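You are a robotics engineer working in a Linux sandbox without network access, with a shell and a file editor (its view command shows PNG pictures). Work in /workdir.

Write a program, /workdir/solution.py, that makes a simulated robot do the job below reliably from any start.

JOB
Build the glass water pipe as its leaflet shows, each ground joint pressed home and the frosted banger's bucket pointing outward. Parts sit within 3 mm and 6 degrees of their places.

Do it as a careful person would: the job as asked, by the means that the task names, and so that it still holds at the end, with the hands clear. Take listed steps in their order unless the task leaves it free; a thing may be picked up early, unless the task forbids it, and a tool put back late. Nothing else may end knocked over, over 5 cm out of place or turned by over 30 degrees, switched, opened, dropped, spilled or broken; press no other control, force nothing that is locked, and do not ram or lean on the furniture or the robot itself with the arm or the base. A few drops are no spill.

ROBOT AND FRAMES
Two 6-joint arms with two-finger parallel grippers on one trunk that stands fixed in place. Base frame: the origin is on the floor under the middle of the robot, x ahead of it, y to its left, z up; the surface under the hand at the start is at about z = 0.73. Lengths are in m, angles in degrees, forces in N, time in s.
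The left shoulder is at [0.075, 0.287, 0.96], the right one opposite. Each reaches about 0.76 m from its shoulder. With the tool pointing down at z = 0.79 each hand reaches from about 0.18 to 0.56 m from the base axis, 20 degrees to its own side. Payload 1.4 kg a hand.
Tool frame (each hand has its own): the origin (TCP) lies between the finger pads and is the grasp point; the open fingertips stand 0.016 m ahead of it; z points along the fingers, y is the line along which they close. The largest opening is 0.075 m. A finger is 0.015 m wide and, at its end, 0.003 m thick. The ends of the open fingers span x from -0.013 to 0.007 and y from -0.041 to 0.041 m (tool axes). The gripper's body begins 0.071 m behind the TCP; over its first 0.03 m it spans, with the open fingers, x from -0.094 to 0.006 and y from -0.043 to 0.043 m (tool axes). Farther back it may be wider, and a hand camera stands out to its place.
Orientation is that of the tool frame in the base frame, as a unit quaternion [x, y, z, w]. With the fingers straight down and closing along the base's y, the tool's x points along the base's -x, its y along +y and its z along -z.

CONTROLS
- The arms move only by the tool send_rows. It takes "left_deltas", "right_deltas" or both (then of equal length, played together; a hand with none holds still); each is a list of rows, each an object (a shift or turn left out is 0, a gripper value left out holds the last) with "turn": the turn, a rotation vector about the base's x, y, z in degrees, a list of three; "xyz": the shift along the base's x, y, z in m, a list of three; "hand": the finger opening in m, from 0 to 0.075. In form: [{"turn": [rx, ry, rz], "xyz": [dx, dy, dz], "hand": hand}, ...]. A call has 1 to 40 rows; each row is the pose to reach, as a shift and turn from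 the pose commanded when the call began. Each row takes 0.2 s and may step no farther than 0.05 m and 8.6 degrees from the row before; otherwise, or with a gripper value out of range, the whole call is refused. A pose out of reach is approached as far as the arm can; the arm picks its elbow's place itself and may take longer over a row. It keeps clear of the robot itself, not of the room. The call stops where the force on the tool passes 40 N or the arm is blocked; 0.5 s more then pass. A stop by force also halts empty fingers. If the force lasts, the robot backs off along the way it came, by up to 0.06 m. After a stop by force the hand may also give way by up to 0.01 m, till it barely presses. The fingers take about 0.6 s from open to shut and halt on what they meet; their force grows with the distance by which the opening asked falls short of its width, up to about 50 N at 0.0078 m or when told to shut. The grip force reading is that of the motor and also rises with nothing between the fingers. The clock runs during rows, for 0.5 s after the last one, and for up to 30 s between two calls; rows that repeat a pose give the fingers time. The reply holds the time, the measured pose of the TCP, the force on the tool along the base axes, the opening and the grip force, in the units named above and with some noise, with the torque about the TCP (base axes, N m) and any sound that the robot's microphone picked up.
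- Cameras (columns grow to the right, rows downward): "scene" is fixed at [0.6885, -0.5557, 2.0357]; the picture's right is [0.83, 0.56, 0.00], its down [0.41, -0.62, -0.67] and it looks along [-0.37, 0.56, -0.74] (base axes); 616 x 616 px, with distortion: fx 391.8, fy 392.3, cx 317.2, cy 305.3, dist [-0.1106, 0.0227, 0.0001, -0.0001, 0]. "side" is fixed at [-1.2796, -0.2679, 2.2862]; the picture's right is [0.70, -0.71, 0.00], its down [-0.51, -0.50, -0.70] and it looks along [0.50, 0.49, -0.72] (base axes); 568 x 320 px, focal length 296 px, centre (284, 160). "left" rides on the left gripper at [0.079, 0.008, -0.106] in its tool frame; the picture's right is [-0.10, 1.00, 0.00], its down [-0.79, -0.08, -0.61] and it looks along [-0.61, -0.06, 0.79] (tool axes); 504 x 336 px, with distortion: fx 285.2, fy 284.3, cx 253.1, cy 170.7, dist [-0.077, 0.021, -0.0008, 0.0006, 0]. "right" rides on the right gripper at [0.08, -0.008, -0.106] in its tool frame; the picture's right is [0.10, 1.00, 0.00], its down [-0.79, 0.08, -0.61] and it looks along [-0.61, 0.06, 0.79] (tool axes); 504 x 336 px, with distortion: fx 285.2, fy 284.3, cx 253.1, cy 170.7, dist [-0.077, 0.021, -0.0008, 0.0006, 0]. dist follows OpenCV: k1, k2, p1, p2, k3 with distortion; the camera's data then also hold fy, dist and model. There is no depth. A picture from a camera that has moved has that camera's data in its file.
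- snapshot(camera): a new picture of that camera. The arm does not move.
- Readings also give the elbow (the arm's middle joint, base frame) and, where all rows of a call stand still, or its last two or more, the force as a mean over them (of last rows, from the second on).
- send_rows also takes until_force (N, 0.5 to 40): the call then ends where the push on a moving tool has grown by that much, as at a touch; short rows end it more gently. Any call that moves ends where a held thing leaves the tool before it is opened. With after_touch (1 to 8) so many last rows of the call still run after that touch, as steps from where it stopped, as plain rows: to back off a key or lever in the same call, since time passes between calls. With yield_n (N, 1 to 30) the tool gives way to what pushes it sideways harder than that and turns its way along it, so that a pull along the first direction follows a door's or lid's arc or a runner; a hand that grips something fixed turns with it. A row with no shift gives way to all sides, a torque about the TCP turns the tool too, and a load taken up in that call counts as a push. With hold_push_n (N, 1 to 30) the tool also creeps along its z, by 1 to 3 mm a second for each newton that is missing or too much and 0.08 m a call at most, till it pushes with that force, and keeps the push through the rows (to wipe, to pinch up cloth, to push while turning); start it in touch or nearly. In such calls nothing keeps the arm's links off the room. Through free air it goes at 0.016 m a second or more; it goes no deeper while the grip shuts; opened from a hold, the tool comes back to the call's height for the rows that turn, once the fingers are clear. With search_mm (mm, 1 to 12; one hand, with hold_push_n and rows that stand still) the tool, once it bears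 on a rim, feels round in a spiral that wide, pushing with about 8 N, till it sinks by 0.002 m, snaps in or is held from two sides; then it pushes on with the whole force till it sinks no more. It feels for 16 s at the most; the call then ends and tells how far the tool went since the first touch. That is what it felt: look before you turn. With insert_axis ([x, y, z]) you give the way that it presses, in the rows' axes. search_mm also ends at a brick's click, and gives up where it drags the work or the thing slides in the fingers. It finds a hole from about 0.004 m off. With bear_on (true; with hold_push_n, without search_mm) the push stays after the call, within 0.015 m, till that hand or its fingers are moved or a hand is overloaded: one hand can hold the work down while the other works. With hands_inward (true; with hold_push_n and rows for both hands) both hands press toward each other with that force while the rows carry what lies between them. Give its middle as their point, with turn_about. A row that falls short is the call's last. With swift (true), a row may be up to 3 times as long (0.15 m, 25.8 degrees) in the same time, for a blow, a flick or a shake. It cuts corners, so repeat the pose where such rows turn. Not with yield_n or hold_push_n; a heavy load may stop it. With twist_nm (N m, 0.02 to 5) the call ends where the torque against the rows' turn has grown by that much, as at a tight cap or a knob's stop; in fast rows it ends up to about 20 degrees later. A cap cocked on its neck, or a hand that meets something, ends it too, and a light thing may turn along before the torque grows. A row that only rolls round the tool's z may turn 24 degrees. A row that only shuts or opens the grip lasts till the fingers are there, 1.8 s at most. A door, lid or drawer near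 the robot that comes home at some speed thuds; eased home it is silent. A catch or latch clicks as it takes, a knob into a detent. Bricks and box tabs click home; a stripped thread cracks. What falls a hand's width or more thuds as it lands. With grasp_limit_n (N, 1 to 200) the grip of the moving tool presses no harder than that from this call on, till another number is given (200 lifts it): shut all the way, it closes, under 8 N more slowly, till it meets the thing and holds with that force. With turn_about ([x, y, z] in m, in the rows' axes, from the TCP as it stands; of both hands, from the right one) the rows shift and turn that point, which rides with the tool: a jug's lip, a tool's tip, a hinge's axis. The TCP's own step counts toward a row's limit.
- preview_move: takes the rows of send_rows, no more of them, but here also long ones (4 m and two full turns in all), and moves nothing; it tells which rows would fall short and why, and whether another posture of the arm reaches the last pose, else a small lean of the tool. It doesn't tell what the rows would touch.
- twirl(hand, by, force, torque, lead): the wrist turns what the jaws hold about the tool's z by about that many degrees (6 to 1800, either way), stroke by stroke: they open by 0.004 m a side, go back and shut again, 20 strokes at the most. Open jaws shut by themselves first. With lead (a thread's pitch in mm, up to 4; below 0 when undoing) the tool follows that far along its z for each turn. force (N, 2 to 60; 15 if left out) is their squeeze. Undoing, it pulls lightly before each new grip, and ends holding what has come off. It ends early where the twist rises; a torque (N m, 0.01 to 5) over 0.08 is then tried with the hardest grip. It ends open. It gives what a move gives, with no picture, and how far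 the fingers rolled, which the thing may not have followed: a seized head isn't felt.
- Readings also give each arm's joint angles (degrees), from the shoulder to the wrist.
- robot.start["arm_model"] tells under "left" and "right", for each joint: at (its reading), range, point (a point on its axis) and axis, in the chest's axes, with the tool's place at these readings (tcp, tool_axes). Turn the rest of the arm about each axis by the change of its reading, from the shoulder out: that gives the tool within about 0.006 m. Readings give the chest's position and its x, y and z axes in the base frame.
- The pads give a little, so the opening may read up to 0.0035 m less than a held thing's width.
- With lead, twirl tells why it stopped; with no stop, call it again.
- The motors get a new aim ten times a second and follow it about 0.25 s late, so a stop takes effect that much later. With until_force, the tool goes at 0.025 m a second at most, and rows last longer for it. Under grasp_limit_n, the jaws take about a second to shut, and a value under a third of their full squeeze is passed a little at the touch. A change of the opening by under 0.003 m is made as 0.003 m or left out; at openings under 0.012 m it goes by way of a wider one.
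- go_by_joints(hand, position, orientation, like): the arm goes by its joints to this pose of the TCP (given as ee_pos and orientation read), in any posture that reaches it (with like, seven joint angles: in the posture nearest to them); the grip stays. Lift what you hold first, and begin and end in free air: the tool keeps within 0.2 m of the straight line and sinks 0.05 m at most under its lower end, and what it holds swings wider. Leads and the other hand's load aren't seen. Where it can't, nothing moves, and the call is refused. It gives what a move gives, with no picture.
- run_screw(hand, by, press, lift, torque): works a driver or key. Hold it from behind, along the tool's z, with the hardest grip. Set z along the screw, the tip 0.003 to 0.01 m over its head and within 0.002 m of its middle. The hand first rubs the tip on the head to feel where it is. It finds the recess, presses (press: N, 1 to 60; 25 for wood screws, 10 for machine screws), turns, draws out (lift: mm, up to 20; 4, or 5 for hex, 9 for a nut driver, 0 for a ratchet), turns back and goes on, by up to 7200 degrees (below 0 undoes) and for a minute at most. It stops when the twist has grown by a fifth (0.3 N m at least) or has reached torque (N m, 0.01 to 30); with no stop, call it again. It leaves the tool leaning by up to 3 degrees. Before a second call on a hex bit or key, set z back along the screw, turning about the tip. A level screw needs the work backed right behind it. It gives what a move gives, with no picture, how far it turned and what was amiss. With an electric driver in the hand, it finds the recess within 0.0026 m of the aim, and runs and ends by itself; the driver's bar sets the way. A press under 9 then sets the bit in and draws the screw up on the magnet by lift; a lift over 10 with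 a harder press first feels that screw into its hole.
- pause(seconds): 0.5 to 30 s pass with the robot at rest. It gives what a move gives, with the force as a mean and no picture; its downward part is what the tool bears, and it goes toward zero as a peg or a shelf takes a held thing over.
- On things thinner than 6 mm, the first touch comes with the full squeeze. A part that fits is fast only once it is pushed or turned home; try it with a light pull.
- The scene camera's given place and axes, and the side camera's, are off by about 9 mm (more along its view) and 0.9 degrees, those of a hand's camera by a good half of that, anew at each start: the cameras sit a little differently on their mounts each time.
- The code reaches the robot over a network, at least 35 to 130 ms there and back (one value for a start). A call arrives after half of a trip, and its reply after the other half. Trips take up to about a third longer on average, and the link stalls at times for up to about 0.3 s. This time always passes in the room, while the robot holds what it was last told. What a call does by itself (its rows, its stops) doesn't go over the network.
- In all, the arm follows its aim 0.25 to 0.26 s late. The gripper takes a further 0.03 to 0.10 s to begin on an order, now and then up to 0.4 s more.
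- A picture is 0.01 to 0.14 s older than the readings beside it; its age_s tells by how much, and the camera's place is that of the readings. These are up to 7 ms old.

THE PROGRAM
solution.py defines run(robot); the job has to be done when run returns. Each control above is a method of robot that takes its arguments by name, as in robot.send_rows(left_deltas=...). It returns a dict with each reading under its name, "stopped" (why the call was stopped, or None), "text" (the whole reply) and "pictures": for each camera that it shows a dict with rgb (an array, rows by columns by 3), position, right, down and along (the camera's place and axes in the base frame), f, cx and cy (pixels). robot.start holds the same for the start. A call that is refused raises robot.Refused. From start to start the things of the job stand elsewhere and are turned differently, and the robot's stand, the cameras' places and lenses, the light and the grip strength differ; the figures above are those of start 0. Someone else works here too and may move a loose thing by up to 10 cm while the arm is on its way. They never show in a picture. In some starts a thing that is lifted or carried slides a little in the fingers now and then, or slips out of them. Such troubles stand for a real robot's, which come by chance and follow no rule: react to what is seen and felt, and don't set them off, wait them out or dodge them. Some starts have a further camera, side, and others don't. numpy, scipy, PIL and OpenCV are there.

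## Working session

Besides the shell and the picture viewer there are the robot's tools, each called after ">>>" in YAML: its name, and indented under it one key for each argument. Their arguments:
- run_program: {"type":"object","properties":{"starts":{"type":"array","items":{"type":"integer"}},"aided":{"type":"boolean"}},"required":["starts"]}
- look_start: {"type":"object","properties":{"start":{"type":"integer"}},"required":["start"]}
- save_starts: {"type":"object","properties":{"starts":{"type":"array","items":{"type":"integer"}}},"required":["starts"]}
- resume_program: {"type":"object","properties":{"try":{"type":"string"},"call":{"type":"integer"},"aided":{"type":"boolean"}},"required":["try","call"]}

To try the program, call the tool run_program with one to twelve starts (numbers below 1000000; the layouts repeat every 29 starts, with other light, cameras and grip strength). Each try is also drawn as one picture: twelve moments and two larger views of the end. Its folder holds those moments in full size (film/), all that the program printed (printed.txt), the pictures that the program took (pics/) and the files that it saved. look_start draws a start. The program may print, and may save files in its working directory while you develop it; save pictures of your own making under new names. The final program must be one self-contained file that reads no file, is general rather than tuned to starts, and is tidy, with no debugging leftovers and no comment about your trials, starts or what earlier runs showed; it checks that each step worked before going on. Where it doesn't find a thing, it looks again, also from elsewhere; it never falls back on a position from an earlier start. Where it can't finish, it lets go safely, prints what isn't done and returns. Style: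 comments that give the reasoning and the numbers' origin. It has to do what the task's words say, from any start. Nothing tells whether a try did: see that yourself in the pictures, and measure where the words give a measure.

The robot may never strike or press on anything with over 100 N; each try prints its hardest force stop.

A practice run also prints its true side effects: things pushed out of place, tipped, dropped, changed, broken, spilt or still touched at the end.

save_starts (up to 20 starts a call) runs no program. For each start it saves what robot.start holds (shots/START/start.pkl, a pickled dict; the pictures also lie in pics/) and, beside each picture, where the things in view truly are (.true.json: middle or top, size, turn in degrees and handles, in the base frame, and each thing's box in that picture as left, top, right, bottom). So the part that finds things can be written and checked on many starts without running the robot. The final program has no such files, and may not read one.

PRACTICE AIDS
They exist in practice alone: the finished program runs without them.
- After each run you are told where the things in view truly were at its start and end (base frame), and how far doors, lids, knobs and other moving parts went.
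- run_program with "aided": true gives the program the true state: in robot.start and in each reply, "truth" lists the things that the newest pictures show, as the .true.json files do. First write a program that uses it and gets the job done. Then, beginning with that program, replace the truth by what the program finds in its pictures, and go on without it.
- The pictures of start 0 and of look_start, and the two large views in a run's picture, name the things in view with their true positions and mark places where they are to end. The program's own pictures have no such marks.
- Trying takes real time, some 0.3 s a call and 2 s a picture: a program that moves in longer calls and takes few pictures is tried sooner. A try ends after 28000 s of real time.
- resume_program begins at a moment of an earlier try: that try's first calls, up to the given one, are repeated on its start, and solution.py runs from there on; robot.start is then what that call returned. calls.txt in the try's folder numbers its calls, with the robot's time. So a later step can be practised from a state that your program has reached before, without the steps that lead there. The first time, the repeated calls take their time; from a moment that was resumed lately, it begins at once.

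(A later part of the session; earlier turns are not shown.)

```bash
cd /workdir && cat src/65_eyes.py; cat src/52_view.py
```

```text
# ----------------------------------------------------------------------------- finding things

# Spreads for World.loosen: mm along and degrees about x, y and z.
STANDING = np.array([1, 1, 0, 0, 0, 0.4])      # per mm by which a rack or the base may have slid
LYING = np.array([1, 1, 0.6, 1.5, 1.5, 2])     # the same for a loose part, which may lean on something
SLIPPING = np.array([1, 0.1, 1, 0.2, 1.5, 0.2])  # the same between the pads, in the tool's axes
IN_SOCKET = np.array([0.3, 0.3, 1, 0.8, 0.8, 1.5])


class Window:
    """What a view shows around a place, on a square grid of rays, for judging one body's poses there."""

    def __init__(self, world, view, body, centre):
        camera = view.arm.camera
        self.body, self.eye = body, camera[:3, 3]
        self.weight = length(centre - self.eye) ** -2
        grid = np.transpose(combinations(*[np.linspace(-1.5, 1.5, 40) * body.radius] * 2))
        self.rays = unit(centre - self.eye + grid @ swing(UP, unit(centre - self.eye))[:, :2].T)
        pixels = view.project(camera, self.eye + self.rays)
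        self.depth = np.where(view.inside(pixels) & (self.rays @ camera[:3, 2] > 0.5), np.inf, 0)
        if body.solids is RACK:
            self.depth[sample(view.clutter, (pixels[None] - 0.5) / 2)[0] > 0.5] = 0
        for owner, solid, pose in world.screens(view.arm):
            if owner is not body:
                hit = first_hit([solid], pose, self.eye, self.rays)
                # In front of something with the same look, the body would not show either.
                self.depth = np.minimum(self.depth, np.where(np.isfinite(hit) & (solid.look in body.looks), 0, hit))
        self.chance = sum(view.chance(look, pixels[None])[0] for look in body.looks) * (self.depth > 0)

    def overlap(self, pose):
        """Area that both the pose and the picture give to the body, and area that either does."""
        hit = first_hit(self.body.solids, pose, self.eye, self.rays)
        shows = hit < self.depth
        both, unseen = self.chance[shows].sum(), np.isfinite(hit).sum() - shows.sum()
        return self.weight * np.array([both, shows.sum() + self.chance.sum() - both + 0.05 * unseen + 1])


def likeness(windows, pose):
    both, either = sum(window.overlap(pose) for window in windows)
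    return both / either


class Eyes:
    """Keeps the world's poses true to the hand cameras' pictures."""

    def __init__(self, world, hands):
        self.world, self.hands = world, hands

    def look(self, *arms):
        views = [self.hands.picture(arm) for arm in arms]
        self.update(views)
        return views

    def update(self, views):
        world = self.world
        bodies = [body for body in world.bodies.values() if not body.lost and body.solids is not LEAFLET]
        for body in bodies:
            if body.parent is None or isinstance(body.parent, Arm):
                self.doubt(body, 0.2 if body.parent is None else 0.6)
        world.fit(views, bodies)

    def doubt(self, body, by):
        """Allow for the body's having moved by some mm, in the ways that its support lets it."""
        if isinstance(body.parent, Arm):
            self.world.loosen(body, by * SLIPPING, body.parent.pose)
        elif body.parent is not None:
            self.world.loosen(body, by * IN_SOCKET, body.pose)
        else:
            self.world.loosen(body, by * (LYING if body.name in SEATS else STANDING))

    def confirm(self, body, views):
        """Whether the views show the body where it is thought to be, after following a small move of it."""
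        world = self.world
        for by in (4, 12):
            before, saved = world.agreement(views, body), world.save()
            if before > 0.7:
                break
            self.doubt(body, by)
            self.update(views)
            if world.agreement(views, body) < before + 0.1:
                world.restore(saved)
        return world.agreement(views, body) > 0.45

    def refute(self, body, views):
        """Whether the views ought to show a good stretch of the body's outline, and do not."""
        return not self.confirm(body, views) and len(self.world.shown(views, body)) > 25

    def revise(self, older):
        """Give older views the benefit of what has been learnt about the arms' lasting errors since."""
        for view in older:
            view.arm.restore(np.r_[self.world.arms[view.arm.side].errors[:18], view.arm.errors[18:]], 0)

    def windows(self, body, views, centre):
        return [Window(self.world, view, body, centre) for view in views]

    def blobs(self, body, view):
        """Rays to the largest patches of the body's look that nothing known accounts for."""
        camera, chance = view.arm.camera, view.chances[body.solids[0].look].copy()
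        rows, columns = np.nonzero(chance > 0.1)
        rays = view.rays(camera, np.c_[columns, rows] * 2 + 0.5)
        for owner, solid, pose in self.world.screens(view.arm):
            if owner is not body and solid.look in body.looks:
                hit = np.isfinite(first_hit([solid], pose, camera[:3, 3], rays))
                chance[rows[hit], columns[hit]] = 0
        patches = cv2.GaussianBlur(chance, (0, 0), 2) > 0.3
        _, _, stats, centres = cv2.connectedComponentsWithStats(patches.astype(np.uint8))
        rays = view.rays(camera, centres[1 + np.argsort(-stats[1:, cv2.CC_STAT_AREA])] * 2 + 0.5)
        x, y, _ = (camera[:3, 3] + rays * (TABLE_Z + body.middle[2] - camera[2, 3]) / np.minimum(rays[:, 2:], -0.01)).T
        return rays[(x > 0.12) & (x < 1) & (abs(y) < BENCH_HALF_WIDTH)][:3]

    def guesses(self, body, eye, ray):
        """Stacks of poses that put the body's middle on the ray: one for the table, one for a rack's top."""
        if body.name in SEATS:
            rests = np.r_[rest_poses(body), frame(-body.middle * (1, 1, 0))[None]]
            poses = (upright((0, 0, 0), np.arange(18) * 20 * DEG)[:, None] @ rests).reshape(-1, 4, 4)
        else:
            poses = upright((0, 0, 0), np.arange(-30, 31, 15) * DEG)  # these face the robot, more or less
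        for level in (0, RACK_TOP) if body.name in SEATS else (0,):
            heights = carry(poses, body.middle)[:, 2]
            spots = eye + np.outer((TABLE_Z + level + heights - eye[2]) / min(ray[2], -0.01), ray)
            spot = spots.mean(0)
            on_rack = any(clearance_from(RACK, rack.pose, spot[None])[0] < body.radius
                          for rack in self.world.racks.values() if not rack.lost)
            if on_rack or not level:
                yield spot, shifted(poses, spots - np.outer(heights, UP))

    def suits(self, body, spot):
        """The racks look alike, and are told apart by their side."""
        return all(side * spot[1] > 0.05 for side, rack in self.world.racks.items() if rack is body)

    @staticmethod
    def climb(body, windows, pose):
        """Slide and turn the pose on its support for as long as that makes it more like the pictures."""
        best, stride = likeness(windows, pose), 0.3
        while stride > 0.02:
            about = frame(carry(pose, body.middle))
            steps = np.r_[np.eye(3), -np.eye(3)] * stride
            tries = about @ upright(steps * (body.radius, body.radius, 0), steps[:, 2]) @ inverse(about) @ pose
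            values = [likeness(windows, each) for each in tries]
            if max(values) > best + 0.002:
                best, pose = max(values), tries[np.argmax(values)]
            else:
                stride /= 2
        return best, pose

    def find(self, body, views, least=0.55):
        """Search the views for the body, wherever it may rest. Tells whether a pose was at least this like them."""
        world, found, spots = self.world, [], []
        for view in views:
            for ray in self.blobs(body, view):
                for spot, poses in self.guesses(body, view.arm.camera[:3, 3], ray):
                    if self.suits(body, spot) and all(length(spot - other) > 0.25 * body.radius for other in spots):
                        spots.append(spot)
                        windows = self.windows(body, views, spot)
                        windows = sorted(windows, key=lambda window: -window.weight * window.chance.sum())[:3]
                        values = np.array([likeness(windows, pose) for pose in poses])
                        found += [(values[k], poses[k], windows) for k in np.argsort(-values)[:8]]
        found.sort(key=lambda guess: -guess[0])
        found = [self.climb(body, windows, pose) for value, pose, windows in found[:10] if value > 0.6 * found[0][0] > 0.07]
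        found.sort(key=lambda guess: -guess[0])
        places = [(None, pose) for _, pose in found[:5 if body.name in SEATS else 1]] + list(world.holes(body))
        saved, results = world.save(), []
        for parent, pose in places + ([(None, body.pose)] if body.known and not body.parent else []):
            world.put(body, parent, pose, 2 * IN_SOCKET if parent else 5 * LYING if body.name in SEATS else 30 * STANDING)
            if body.solids is not LEAFLET:
                world.fit(views, [body])
            # In a hole less of a part shows, and a likeness is less likely to be chance.
            results.append((likeness(self.windows(body, views, body.centre), body.pose) + 0.2 * bool(parent), world.save()))
            world.restore(saved)
        value, best = max(results, key=lambda result: result[0], default=(0, None))
        if value > least:
            world.restore(best)
            self.doubt(body, 1.5)
        return value > least

    def find_fixtures(self, views, older):
        """Find the base and the racks, or find them anew where they fit badly."""
        for body in (self.world.base, *self.world.racks.values()):
            # Until both cameras have seen the base, they disagree by centimetres, so each is taken alone.
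            for chosen in [views + older] if older else [[view] for view in views]:
                if body.lost or older and self.world.agreement(views + older, body) < 0.6:
                    self.find(body, chosen)
                    self.update(views)
                    self.revise(older)
        if self.world.bench is None and not self.world.base.lost:
            self.world.bench = frame(self.world.base.pose[:3, 3])

    def fill_racks(self, parts, views):
        """Put those of the parts in their holes in the racks that the views show there."""
        world, saved = self.world, {part: (part.parent, part.local, part.missed) for part in parts}
        parts = [part for part in parts if not world.racks[SLOTS[part.name][0]].lost]
        for part in parts:
            rack = world.racks[SLOTS[part.name][0]]
            world.put(part, rack, rack.pose @ slot_pose(part.name), IN_SOCKET * (1, 1, 0.3, 1, 1, 1), rack.pose @ slot_pose(part.name))
        for part in [part for part in parts if likeness(self.windows(part, views, part.centre), part.pose) < 0.3]:
            part.parent, part.local, part.missed = saved[part]


def frozen(views):
    """The views with their cameras fixed where they stand now, for use after the arms have moved on."""
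    for view in views:
        view.arm = copy.copy(view.arm)
    return views
# ----------------------------------------------------------------------------- seeing

def segment(rgb):
    """The chance of each look, for blocks of 2 x 2 pixels, by the small U-Net at the end of this file.
    Glass has no colour or edge of its own to go by, so it has to be told from its surroundings."""
    layers = iter(network())

    def layer(x):
        kernel, bias = next(layers)
        rim = len(kernel) // 2
        windows = sliding_window_view(np.pad(x, ((rim, rim), (rim, rim), (0, 0))), kernel.shape[:2], (0, 1))
        return np.tensordot(windows, kernel, ((3, 4, 2), (0, 1, 2))) + bias

    def block(x):
        x = np.maximum(x, 0)
        return np.maximum(x + layer(x), 0)

    def fold(x):
        return x.reshape(len(x) // 2, 2, x.shape[1] // 2, -1).swapaxes(1, 2).reshape(len(x) // 2, x.shape[1] // 2, -1)

    def unfold(x):
        return x.reshape(*x.shape[:2], 2, -1).swapaxes(1, 2).reshape(2 * len(x), 2 * x.shape[1], -1)

    rows, columns = rgb.shape[:2]
    x = (np.sqrt(rgb / white_of(rgb) + 0.02) - 0.7) @ np.array([[1, 1, 1], [4, 0, -4], [-3, 6, -3]]).T
    levels = [np.pad(x.astype(np.float32), ((0, -rows % 16), (0, -columns % 16), (0, 0)))]
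    for _ in range(4):
        levels.append(block(layer(fold(levels[-1]))))
    x = block(levels.pop())
    for finer in levels[:0:-1]:
        x = block(unfold(layer(x)) + finer)
    x = layer(np.maximum(layer(x), 0))[:rows // 2, :columns // 2]
    x = np.exp(x - x.max(2, keepdims=True))
    return np.moveaxis(x / x.sum(2, keepdims=True), 2, 0).copy()


def white_of(rgb):
    """The brightness of the table and the wall, which fill most of any picture."""
    return max(np.percentile(rgb[::4, ::4].mean(2), 85), 1)


def sample(image, pixels):
    pixels = np.asarray(pixels, np.float32)
    return cv2.remap(image, pixels[..., 0], pixels[..., 1], cv2.INTER_LINEAR, borderMode=cv2.BORDER_REPLICATE)


class View:
    """One picture of a hand's camera, with what it shows and the way between points and pixels."""

    def __init__(self, arm, picture):
        self.arm, self.rgb = arm, picture["rgb"]
        self.focal, self.centre = picture["f"], np.array([picture["cx"], picture["cy"]])
        self.scale = np.array([picture["f"], picture.get("fy", picture["f"])])
        self.dist = np.array(picture.get("dist", np.zeros(5)), float)
        self.extent = np.array(self.rgb.shape[1::-1])
        self.chances = segment(self.rgb)
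        self.clutter = self.chances[CLEAR:].sum(0)  # any of the parts
        # The fingers are dark; their edge lies half way between the darkest and the brightest nearby.
        shade = cv2.GaussianBlur((self.rgb.mean(2) / white_of(self.rgb)).astype(np.float32), (0, 0), 0.7)
        low, high = cv2.erode(shade, np.ones((7, 7))), cv2.dilate(shade, np.ones((7, 7)))
        self.darkness = 0.5 + 2 * (np.where((low < 0.45) & (high - low > 0.2), (low + high) / 2, 0.45) - shade)

    def chance(self, look, pixels):
        return sample(self.darkness, pixels) if look == OTHER else sample(self.chances[look], (pixels - 0.5) / 2)

    def edges(self, pixels, normals, looks, reach):
        """How far out along each normal its look ends, the nearest end within reach, and how sharply (0: not at all)."""
        steps = np.arange(-reach, reach + 1)
        spots = pixels[:, None] + normals[:, None] * steps[:, None]
        profiles = np.zeros(spots.shape[:2])
        for look in set(looks):
            profiles[looks == look] = self.chance(look, spots[looks == look])
        inner, outer = profiles[:, :-1] - 0.5, 0.5 - profiles[:, 1:]
        ends = (inner >= 0) & (outer > 0) & self.inside(spots[:, 1:], 1)
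        # Where a rack or the plate gives way to a part, it is only hidden and does not end.
        ends &= ~np.isin(looks, (BAMBOO, PLATE))[:, None] | (sample(self.clutter, (spots[:, 1:] - 0.5) / 2) < 0.25)
        places = steps[:-1] + inner / np.maximum(inner + outer, 1e-9) * ends
        nearest = np.arange(len(pixels)), np.where(ends, abs(places), np.inf).argmin(1)
        return places[nearest], ends[nearest] * np.clip((inner + outer)[nearest] / 0.25, 0, 1)

    def distort(self, flat):
        k1, k2, p1, p2, k3 = self.dist
        x, y = flat[..., 0], flat[..., 1]
        rr = np.minimum(x * x + y * y, 2.5)
        grow = 1 + rr * (k1 + rr * (k2 + rr * k3))
        return np.stack([x * grow + 2 * p1 * x * y + p2 * (rr + 2 * x * x),
                         y * grow + p1 * (rr + 2 * y * y) + 2 * p2 * x * y], -1)

    def project(self, camera, points):
        local = carry(inverse(camera), points)
        return self.distort(local[..., :2] / np.maximum(local[..., 2:], 1e-3)) * self.scale + self.centre

    def rays(self, camera, pixels):
        flat = bent = (pixels - self.centre) / self.scale
        for _ in range(4):
            flat = flat + bent - self.distort(flat)
        return unit(np.c_[flat, np.ones(len(flat))] @ camera[:3, :3].T)

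    def inside(self, pixels, border=3):
        return ((pixels > border) & (pixels < self.extent - 1 - border)).all(-1)

    def normals(self, camera, points, along, outward):
        """Pixels of outline points, their outward normals in the picture, and which are in view."""
        pixels = self.project(camera, points)
        normals = unit((self.project(camera, points + 1e-4 * along) - pixels)[:, ::-1] * (1e3, -1e3))
        normals *= np.where(((self.project(camera, points + 1e-4 * outward) - pixels) * normals).sum(1) < 0, -1, 1)[:, None]
        return pixels, normals, self.inside(pixels) & ((points - camera[:3, 3]) @ camera[:3, 2] > 0.02)

    def gradients(self, camera, points, normals):
        """Pixels that each point's picture moves along its normal for each metre that it moves."""
        moved = self.project(camera, points[:, None] + 1e-5 * np.eye(3)) - self.project(camera, points)[:, None]
        return (moved * normals[:, None]).sum(2) / 1e-5
```

```bash
cd /workdir && cat src/70_task.py; cat devtask.py
```

```text
# ----------------------------------------------------------------------------- the job

# Tool place (of the left hand), heading and pitch, from which the cameras together see the bench twice over.
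SURVEY = [((0.27, 0.18, 1.05), 0, 15), ((0.26, 0.42, 1.03), 0, 12), ((0.35, 0.42, 0.96), -45, 5)]
# Spots on the left half of the bench for a closer search from the side, which also sees behind things.
SEARCH = [(0.33, 0.16), (0.57, 0.16), (0.55, 0.42), (0.31, 0.42), (0.44, 0.27), (0.66, 0.30), (0.44, 0.03), (0.44, 0.55)]
GRIP_FORCE = 45  # N; holds against the hardest push
MOST_TRIES = 6   # at any one part
TOUCH = 3.5      # N; more than the joints' friction shows in the force along z


class Setback(Exception):
    """A step did not come off. The part is then taken up anew from what the cameras show."""


class Builder:
    def __init__(self, robot):
        self.world = World()
        self.hands = Hands(robot, self.world)
        self.eyes = Eyes(self.world, self.hands)
        self.planner = Planner(self.world)
        self.arms = list(self.world.arms.values())
        self.parts = [self.world.bodies[name] for name in SEATS]
        self.home, self.attempt = set(), frame()  # attempt: the tool pose that was last made for

    # ---- getting about

    def other(self, arm):
        return self.world.arms[-arm.side]

    def load(self, arm):
        return next((part for part in self.parts if part.parent is arm), None)

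    def go(self, arm, pose, opening=None):
        """Take the tool to a pose by a clear way, with the other arm parked if it is in that way."""
        widest, other = max(arm.opening, opening or 0), self.other(arm)
        legs = self.planner.route(arm, pose, widest, -2 * MM)
        if (legs is None or min(room.min() for _, room in legs) < 0.02) and not self.load(other) and self.park(other):
            legs = self.planner.route(arm, pose, widest, -2 * MM)
        if legs is None:
            raise Setback("there is no clear way")
        if not self.hands.follow(arm, legs, opening):
            raise Setback("the arm was stopped on its way")

    def try_going(self, arm, pose, opening=None):
        """Like go, for poses in the open that can be done without. Tells whether the arm got there."""
        legs = None if pose is None else self.planner.route(arm, pose, opening or arm.opening, 0.015)
        return legs is not None and self.hands.follow(arm, legs, opening)

    def park(self, arm):
        """Tells whether the arm had to move for it."""
        return length((arm.pose - PARK[arm.side])[:3, 3]) > 0.03 and self.try_going(arm, PARK[arm.side])

    def aim_at(self, arm, target, distance, **options):
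        """Bring a free hand's camera to bear on the target. Tells whether there was a way to."""
        return self.try_going(arm, self.planner.viewpoint(arm, target, distance, **options), 0.075)

    def glide(self, arm, pose, **options):
        if not self.hands.glide(arm, pose, **options):
            raise Setback("the arm was stopped")

    def settle(self, arm, pose, within):
        if not self.hands.settle(arm, pose, within):
            raise Setback("something is in the hand's way")

    # ---- finding the parts

    def survey(self, wanted):
        """Look over the bench from one place after another until all that is wanted has been found."""
        eyes, older, free = self.eyes, [], [arm for arm in self.arms if not self.load(arm)]
        for count, stop in enumerate(SURVEY + SEARCH):
            for arm in free:
                mirror = np.array([1, arm.side, 1])
                if stop in SURVEY:
                    place, yaw, pitch = stop
                    self.try_going(arm, frame(place * mirror, tool_axes(yaw * arm.side * DEG, pitch * DEG)), 0.075)
                else:
                    self.aim_at(arm, np.r_[stop, TABLE_Z + 0.02] * mirror, 0.27, unlike=[np.array([1.0, 0, -1])])
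            views = eyes.look(*free)
            eyes.revise(older)
            eyes.find_fixtures(views, older)
            if count >= 2:
                eyes.fill_racks([part for part in self.parts if part.lost and part not in self.home], views + older)
                for body in [body for body in wanted if body.lost and body not in self.home]:
                    eyes.find(body, views + older, least=0.66 - 0.02 * count)
            older += frozen(views)
            if not any(body.lost for body in wanted):
                return True
        return False

    def examine(self, body):
        """Look at a body closely from two sides. Tells whether it is there, or was found nearby."""
        older, sights = [], []
        for _ in range(2):
            spot = body.centre
            for arm in sorted(self.arms, key=lambda arm: length(spot - SHOULDER[arm.side])):
                if not self.load(arm) and self.aim_at(arm, spot, 0.12 + 1.4 * body.radius, unlike=sights, ignore=[body]):
                    views = self.eyes.look(arm)
                    body.missed = body.lost or not self.eyes.confirm(body, views)
                    if body.missed or body.parent is None and body.name in SEATS:
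                        self.eyes.find(body, views + older)
                    sights.append(spot - arm.camera[:3, 3])
                    older += frozen(views)
                    break
        return not body.lost

    def locate(self, body):
        """Make sure of where a body is that stands free, or that was not at its place."""
        for _ in range(2):
            if body.parent and not body.lost or body.known and self.examine(body):
                return
            if not self.survey([body]):
                break
        raise Setback("%s not found" % body.name)

    def expect(self, part, views):
        """Check that the views show the part, which may have moved a little with its rack or by itself."""
        support = part if part.parent is None else self.world.base if self.world.in_socket(part) else part.parent
        if self.world.agreement(views, part) < 0.7 and self.eyes.refute(support, views):
            support.missed = True
        elif not self.eyes.confirm(part, views):
            part.missed = True
        if part.lost:
            raise Setback("it is not where it was")

    # ---- handling

    def take(self, part, move):
        """Close the fingers on the part, correcting the aim by the hand's own camera as it comes nearer."""
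        arm, world, planned = move.arm, self.world, part.centre
        self.attempt = part.pose @ move.grip
        self.go(arm, backed_off(part.pose @ move.grip), move.width + SPARE)
        self.expect(part, self.eyes.look(arm))
        if length(part.centre - planned) > 0.015:
            raise Setback("it is not where the grip was planned for")
        self.settle(arm, backed_off(part.pose @ move.grip, BACK_OFF - 0.01), 2 * MM)
        self.glide(arm, part.pose @ move.grip, stride=0.01)
        for _ in range(2):
            self.eyes.look(arm)
            off = length(between(arm.pose, part.pose @ move.grip)[0])
            self.settle(arm, part.pose @ move.grip, 1 * MM)
            if off < 5 * MM:
                break
        self.hands.fingers(arm, 0, grasp_limit_n=GRIP_FORCE)
        # The pads give by up to 3.5 mm, and the glass is not quite the round shape that it is taken for.
        if not -6 * MM < arm.opening - move.width < 2.5 * MM:
            self.let_go(arm, max(arm.opening, move.width))
            part.missed = not world.in_socket(part)
            raise Setback("the fingers did not close on it as planned")
        # The pads centre the part and square it to them; only its place and tilt along them remain as seen.
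        shift, rotvec = between(frame(), inverse(arm.pose) @ part.pose @ move.grip)
        held = arm.pose @ frame(shift * (1, 0, 1), turn(rotvec * (0, 1, 0))) @ inverse(move.grip)
        world.put(part, arm, held, (1.5, 0.5, 1.5, 1.5, 2.5, 1.5), arm.pose)

    def let_go(self, arm, width):
        self.hands.fingers(arm, width + SPARE)
        self.hands.glide(arm, backed_off(arm.pose))

    def holds(self, part):
        """The thinnest stretch of any part is 8 mm across."""
        return isinstance(part.parent, Arm) and part.parent.opening > 5 * MM

    def watch(self, part, arms):
        """Look at the part in the hand, which may have slid between the fingers or out of them."""
        if not self.holds(part):
            raise Setback("it slipped out of the fingers")
        views = self.eyes.look(*arms)
        self.eyes.confirm(part, views)
        return views

    def lower(self, part, goal, height):
        """Lower the part until it is this high over its goal, or meets something."""
        arm = part.parent
        for _ in range(4):
            left = (part.pose - goal)[2, 3] - height
            if (left < 2 * MM or not self.hands.glide(arm, shifted(arm.pose, -left * UP), stride=0.005, still=3)
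                    or self.hands.force(arm)[2] > TOUCH):
                break

    def set_down(self, part, goal):
        arm, self.attempt = part.parent, goal @ inverse(part.local)
        self.go(arm, shifted(self.attempt, 0.03 * UP))
        for height in (0.015, 0.006):
            self.watch(part, [arm])
            self.hands.settle(arm, shifted(goal, height * UP) @ inverse(part.local), 2 * MM)
        self.lower(part, goal, -2 * MM)
        self.world.put(part, None, shifted(part.pose, (goal - part.pose)[2, 3] * UP), 2 * LYING)
        self.let_go(arm, arm.opening)

    # ---- making a joint

    def over_seat(self, part, goal, shift):
        """The tool's pose that holds the part shifted from its seat as now known; a round part keeps the spin of goal."""
        seat = self.world.seat(part)
        return frame(seat[:3, 3] + shift, (goal if part.round else seat)[:3, :3]) @ inverse(part.local)

    def miss(self, part):
        return (part.pose - self.world.seat(part))[:3, 3]

    def watch_joint(self, part, cameras):
        """Like watch. Tells whether the base is still there, as far as the cameras can say."""
        base = self.world.base
        base.missed = self.eyes.refute(base, self.watch(part, cameras))
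        return not base.missed

    def present(self, part, goal):
        """Hold the part 22 mm clear over its socket and bring the other hand's camera to watch from the side.
        Gives the arms whose cameras see the joint: none if the base has gone."""
        arm, world = part.parent, self.world
        parent, _, depth = SEATS[part.name]
        height = (CLEAR_HEIGHTS[part.name] + 0.022) * UP
        self.go(arm, self.over_seat(part, goal, height))
        if not self.watch_joint(part, [arm]):
            return []
        mouth = carry(world.seat(part), (depth + 5) * MM * UP)
        watching = self.aim_at(self.other(arm), mouth, 0.19, unlike=[mouth - arm.camera[:3, 3], UP],
                               ignore=[part, world.bodies[parent]], sweep=(0, -height, -height - BACK_OFF * arm.pose[:3, 2]))
        return self.arms if watching else [arm]

    def line_up(self, part, goal, cameras, offset):
        """Bring the part's foot to 4 mm over the socket's mouth, down a funnel that narrows as the aim improves.
        Tells whether the base stayed in its place."""
        depth = SEATS[part.name][2] * MM
        for _ in range(4):
            if not self.watch_joint(part, cameras):
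                return False
            miss = self.miss(part) - offset
            aside = length(miss[:2])
            height = (CLEAR_HEIGHTS[part.name] if aside > 2.5 * MM and miss[2] > CLEAR_HEIGHTS[part.name] else depth) + 4 * MM
            near = miss[2] < depth + 12 * MM and aside < 2.5 * MM
            target = self.over_seat(part, goal, offset + (height + (0 if near else 4 * MM)) * UP)
            if not self.hands.settle(part.parent, target, 0.6 * MM) or near:
                break
        return True

    def enter(self, part, goal, cameras):
        """Lower the part's foot into the socket, and tell whether it went in. A foot that lands on the rim is
        lifted and tried again, offset by the miss that the cameras show, or else to each side in turn."""
        arm, depth, offset, snaps = part.parent, SEATS[part.name][2] * MM, np.zeros(3), self.hands.snaps
        for attempt in range(5):
            if not self.line_up(part, goal, cameras, offset):
                break
            hovering = self.hands.aim[arm]
            self.lower(part, self.world.seat(part), max(depth - 0.01, 0))
            self.watch(part, cameras)
            miss = self.miss(part)
            if miss[2] < depth - 4 * MM and length(miss[:2]) < 6 * MM or self.hands.snaps > snaps:
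                return True
            self.eyes.doubt(self.world.base, 0.5)
            self.hands.aim_for(arm, hovering)
            self.glide(arm, shifted(arm.pose, 6 * MM * UP))
            side = 1.5 * MM * np.array([np.cos(attempt * 2.4), np.sin(attempt * 2.4), 0])
            offset = offset - 0.7 * miss * (1, 1, 0) if 1.2 * MM < length(miss[:2]) < 4 * MM and attempt % 2 == 0 else side
        return False

    def insert(self, part, goal):
        """Get the part into its socket, with a fresh look for the base before another go. Gives the watching arms."""
        for _ in range(3):
            cameras = self.present(part, goal)
            if cameras and self.enter(part, goal, cameras):
                return cameras
            self.glide(part.parent, shifted(part.parent.pose, 0.02 * UP))
            self.park(part.parent)
            self.locate(self.world.base)
        raise Setback("its foot did not find the socket")

    def press_home(self, part, goal, push):
        """Lower the part to its seat and press with growing force until the joint snaps home. Gives that force."""
        arm, hands, snaps = part.parent, self.hands, self.hands.snaps
        if self.miss(part)[2] > 8 * MM:
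            hands.glide(arm, self.over_seat(part, goal, 5 * MM * UP), stride=0.005, still=3)
        if hands.force(arm)[2] < TOUCH:
            self.lower(part, self.world.seat(part), -4 * MM)
        rest, resting, lags = hands.aim[arm], hands.force(arm)[2], lag_per_newton(arm.points, arm.axes, part.pose[:3, 3])
        most, force = min(6 if part.name in DROP_IN else 30, push, MOST_LAG / abs(lags).max()), resting
        while hands.snaps == snaps and force < most - 1:
            force = min(force + 4, most)
            if not hands.aim_for(arm, rest + (force - resting) * lags, stride=0.003, still=3):
                break
        hands.aim_for(arm, rest + (1 - resting) * lags, stride=0.008)
        return force

    def join(self, part, move, in_socket):
        """Make the joint, let go and check the result. A ground joint is home when it has been heard to snap,
        or else when it sits right after a second and firm push."""
        snaps, self.attempt = self.hands.snaps, move.goal @ move.grip
        cameras = [move.arm] if in_socket else self.insert(part, move.goal)
        force = 0 if self.hands.snaps > snaps else self.press_home(part, move.goal, move.push)
        self.eyes.doubt(self.world.base, 0.7)
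        snapped = self.hands.snaps > snaps
        if not snapped:
            self.watch(part, cameras)
            if not self.at_seat(part):
                raise Setback("it does not go down into its socket")
        self.leave_in_socket(part)
        views = self.eyes.look(*cameras)
        part.missed = not self.eyes.confirm(part, views) and not snapped
        if snapped or in_socket and force > FIRM_PUSH and self.sits_right(part):
            self.home.add(part)
        self.audit(views)

    def at_seat(self, part):
        """Whether the part is deep enough in its socket to stay there."""
        miss = self.miss(part)
        return length(miss[:2]) < 6 * MM and abs(miss[2]) < max(4 * MM, 0.4 * SEATS[part.name][2] * MM)

    def put_in_socket(self, part):
        pose, seat = part.pose, self.world.seat(part)
        pose = frame(seat[:3, 3], swing(pose[:3, 2], seat[:3, 2]) @ pose[:3, :3])
        self.world.put(part, self.world.bodies[SEATS[part.name][0]], pose, 1.5 * IN_SOCKET, seat)

    def leave_in_socket(self, part):
        arm = part.parent
        self.put_in_socket(part)
        self.let_go(arm, arm.opening + 2 * MM)
        self.eyes.doubt(self.world.base, 0.3)

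    def sits_right(self, part):
        """The job's own tolerance."""
        return not part.lost and length(self.miss(part)) < 3 * MM and angle_between(part.pose[:3, 2], UP) < 6 * DEG

    def audit(self, views):
        """A part that only lies in its socket can be knocked askew again, for as long as nothing sits on it."""
        for part in [part for part in self.parts if part in self.home and part.name in DROP_IN]:
            if all(other.parent is not part for other in self.parts):
                part.missed = self.eyes.refute(part, views)
                if not self.sits_right(part):
                    self.home.remove(part)

    # ---- the leaflet's steps

    def recover(self, part):
        """Leave nothing in the hands and both arms parked."""
        arm = part.parent
        if self.holds(part) and self.at_seat(part):
            self.leave_in_socket(part)  # it may be fast already, and lifting it would lift the pipe
        for _ in range(3):
            if self.holds(part):
                try:
                    self.hands.glide(arm, shifted(arm.pose, 0.03 * UP))
                    self.park(self.other(arm))
                    self.set_down(part, self.planner.put_down(part))
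                except Setback:
                    self.planner.failed.append(self.attempt)
        if isinstance(part.parent, Arm):
            self.let_go(arm, arm.opening)
            part.parent = part.local = None
        for arm in self.arms:
            self.park(arm)

    def settled_in(self, part):
        """Whether a part that only drops in lies right in its socket, on a closer look if need be."""
        if not self.sits_right(part):
            self.eyes.doubt(part, 4)
            self.examine(part)
        return self.sits_right(part)

    def install(self, part):
        """One try at a part: by way of stopovers on the table if need be, and with a new grip for the push."""
        world = self.world
        for _ in range(5):
            for body in (world.base, world.racks[SLOTS[part.name][0]]):
                if body.lost:
                    self.locate(body)
            self.locate(part)
            if part.parent is None and self.at_seat(part):
                self.put_in_socket(part)
            if world.in_socket(part) and part.name in DROP_IN and self.settled_in(part):
                self.home.add(part)
                return
            in_socket = world.in_socket(part) and part.name not in DROP_IN
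            move = self.planner.next_move(part)
            if move is None:
                raise Setback("no grip on it is within reach")
            self.take(part, move)
            if not in_socket:
                self.glide(move.arm, shifted(move.arm.pose, LIFT * UP), stride=0.01)
            if move.to_seat:
                self.join(part, move, in_socket)
                self.park(self.other(move.arm))
            else:
                self.watch(part, [move.arm])
                self.set_down(part, move.goal)
            if part in self.home:
                return
        raise Setback("it has not gone home")

    def pending(self):
        """What is left of the first step that is not complete."""
        steps = ([part for part in map(self.world.bodies.get, step) if part not in self.home] for step in STEPS)
        return next(filter(None, steps), [])

    def inspect(self):
        """Look the finished pipe over from both sides."""
        for arm in self.arms:
            self.aim_at(arm, carry(self.world.base.pose, (0, 0.07 * arm.side, 0.18)), 0.25, unlike=[UP])
        views = self.eyes.look(*self.arms)
        self.eyes.confirm(self.world.base, views)
        self.audit(views)

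    def build(self):
        self.survey(list(self.world.bodies.values()))
        tries = dict.fromkeys(self.parts, 0)
        while any(tries[part] < MOST_TRIES for part in self.pending()):
            part = min(self.pending(), key=tries.get)
            tries[part] += 1
            try:
                self.install(part)
            except Setback as setback:
                print("%s: %s" % (part.name, setback))
                self.planner.failed.append(self.attempt)
                self.recover(part)
            if not self.pending():
                self.inspect()
        for arm in self.arms:
            self.park(arm)


def run(robot):
    builder = Builder(robot)
    builder.build()
    left = [part.name for part in builder.parts if part not in builder.home]
    print("Not done: " + ", ".join(left) if left else "The pipe is built.")
# ---- tracing (development only)
import traceback
LOG=[];CUR={'part':None,'robot':None}
def log(*a): r=CUR['robot'];LOG.append('%4d %6.1f '%(r.n,r.clock)+' '.join(str(x) for x in a))
def mm(v): return '['+' '.join('%.1f'%(x*1e3) for x in v)+']'
def nm(x): return getattr(x,'name',None)
def traced(cls,name,after=None,before=None):
    f=getattr(cls,name)
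    def g(s,*a,**k):
        if before: before(s,*a,**k)
        t=time.process_time();r=f(s,*a,**k)
        if after:
            try: after(s,r,time.process_time()-t,*a,**k)
            except Exception: log(traceback.format_exc())
        return r
    setattr(cls,name,g)
class Abort(BaseException): pass
LIMIT=dict(pics=300,setbacks=6)
def t_pic(s,r,dt,arm):
    CUR['pics']=CUR.get('pics',0)+1
    if CUR['pics']>LIMIT['pics'] or CUR.get('setbacks',0)>LIMIT['setbacks']: raise Abort
    for t in getattr(CUR['robot'],'last_truth',[]): CUR['truth'].append(t)
def t_look(s,views,dt,*arms):
    w=s.world;p=CUR['part'];out='look %s %.1fs'%('+'.join(a.name[0] for a in arms),dt);T=CUR['truth'][::-1]
    if p is not None and not p.lost and not w.base.lost:
        par=w.bodies[SEATS[p.name][0]];t=truth_of(p,T);out+=' ag %.2f'%w.agreement(views,p)
        ref=par if isinstance(p.parent,Arm) and length((p.pose-w.seat(p))[:2,3])<.02 or p.parent is par else p.parent if isinstance(p.parent,Body) else None
        if t:
            e=truth_misfit(p,t,p.pose);tr=ref and truth_of(ref,T)
            if tr: e[:3]-=truth_misfit(ref,tr,ref.pose)[:3]
            out+=' err%s%s tilt true %s est %.1f'%('/'+ref.name if tr else '',mm(e),t['tilt'],angle_between(p.pose[:3,2],UP)/DEG)
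        if ref is par: out+=' left %s pag %.2f'%(mm((p.pose-w.seat(p))[:3,3]),w.agreement(views,par))
        if isinstance(p.parent,Arm): out+=' inhand %s'%mm(carry(p.local,p.middle))
    log('   ',out)
def t_install(s,p): CUR['part']=p;CUR['robot'].tag=p.name;log('=====',p.name,'on',nm(p.parent))
def t_move(s,m,dt,p):
    if m is None: return log('  plan none %.1fs'%dt)
    T=p.pose@m.grip;G=m.goal@m.grip;f=lambda T:'yaw %d pitch %d'%(heading(-T[:3,0]+T[:3,2])/DEG,angle_between(T[:3,2],-UP)/DEG*np.sign(-T[2,0]))
    log('  plan %.1fs'%dt,m.arm.name,'seat' if m.to_seat else 'table %s'%mm(m.goal[:3,3]),'merit %.2f'%m.merit,'grip',mm(m.grip[:3,3]),'w %.0f'%(m.width*1e3),'pick',f(T),'put',f(G))
def t_play(s,r,dt,arm,aims,opening=None,**k):
    b=brief(s.reply)
    if b or not r or arm.name+'_mean force' in s.reply and len(aims)<14 and abs(s.force(arm)).max()>2.5 or k: log('      play',arm.name[0],len(aims),'F',np.round(s.force(arm),1),'op %.1f'%(arm.opening*1e3),b[:160])
def t_find(s,r,dt,b,*a,**k):
    t=r and truth_of(b,CUR['truth'][::-1]);log('  find',b.name,r,'%.1fs'%dt,mm(truth_misfit(b,t,b.pose)) if t else '')
traced(Hands,'picture',t_pic);traced(Eyes,'look',t_look,lambda s,*a:CUR.update(truth=[]));traced(Builder,'install',None,t_install);traced(Planner,'next_move',t_move);traced(Hands,'play',t_play);traced(Eyes,'find',t_find)
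traced(Eyes,'confirm',lambda s,r,dt,b,v:(not r or dt>.15) and log('    confirm',b.name,r,'%.2f'%s.world.agreement(v,b)))
for _n in('survey','examine','take','set_down','enter','press_home','present','recover','aim_at','park','inspect'):
    traced(Builder,_n,(lambda n:lambda s,r,dt,*a,**k:n in('aim_at','examine','survey') and r is False and log('  ->',n,r))(_n),(lambda n:lambda s,*a,**k:n not in('aim_at','park') and log('  '+n,a and nm(a[0]) or ''))(_n))
traced(Hands,'settle',lambda s,r,dt,arm,pose,*a,**k:(r is False or length(between(arm.pose,pose)[0])>.003) and log('      settle',r,mm(between(arm.pose,pose)[0])))
traced(Planner,'route',lambda s,r,dt,arm,*a,**k:(r is None or min(x.min() for _,x in r)<.004) and log('      route',arm.name,None if r is None else '%.1f'%(1e3*min(x.min() for _,x in r))))
_print=print
def print(*a): CUR['setbacks']=CUR.get('setbacks',0)+1;log('PRINT',*a);_print('%d'%CUR['robot'].n,*a)
def run(robot):
    robot=CUR['robot']=Spy(robot);t0=time.time()
    try:
        b=Builder(robot);robot.world=b.world;robot.hands=b.hands
        if 'dev_setup' in globals(): dev_setup(b,robot)
        try: b.build()
        except Abort: print('ABORT')
        left=[p.name for p in b.parts if p not in b.home]
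        print('left',left,'clock %d'%robot.clock,'cpu %d'%time.process_time(),'real %d'%(time.time()-t0),'pics',sum(e['call']=='snapshot' for e in REC))
    except Exception: print(traceback.format_exc()[-700:])
    finally: robot.save();open('log.txt','w').write('\n'.join(LOG)+'\n')
```

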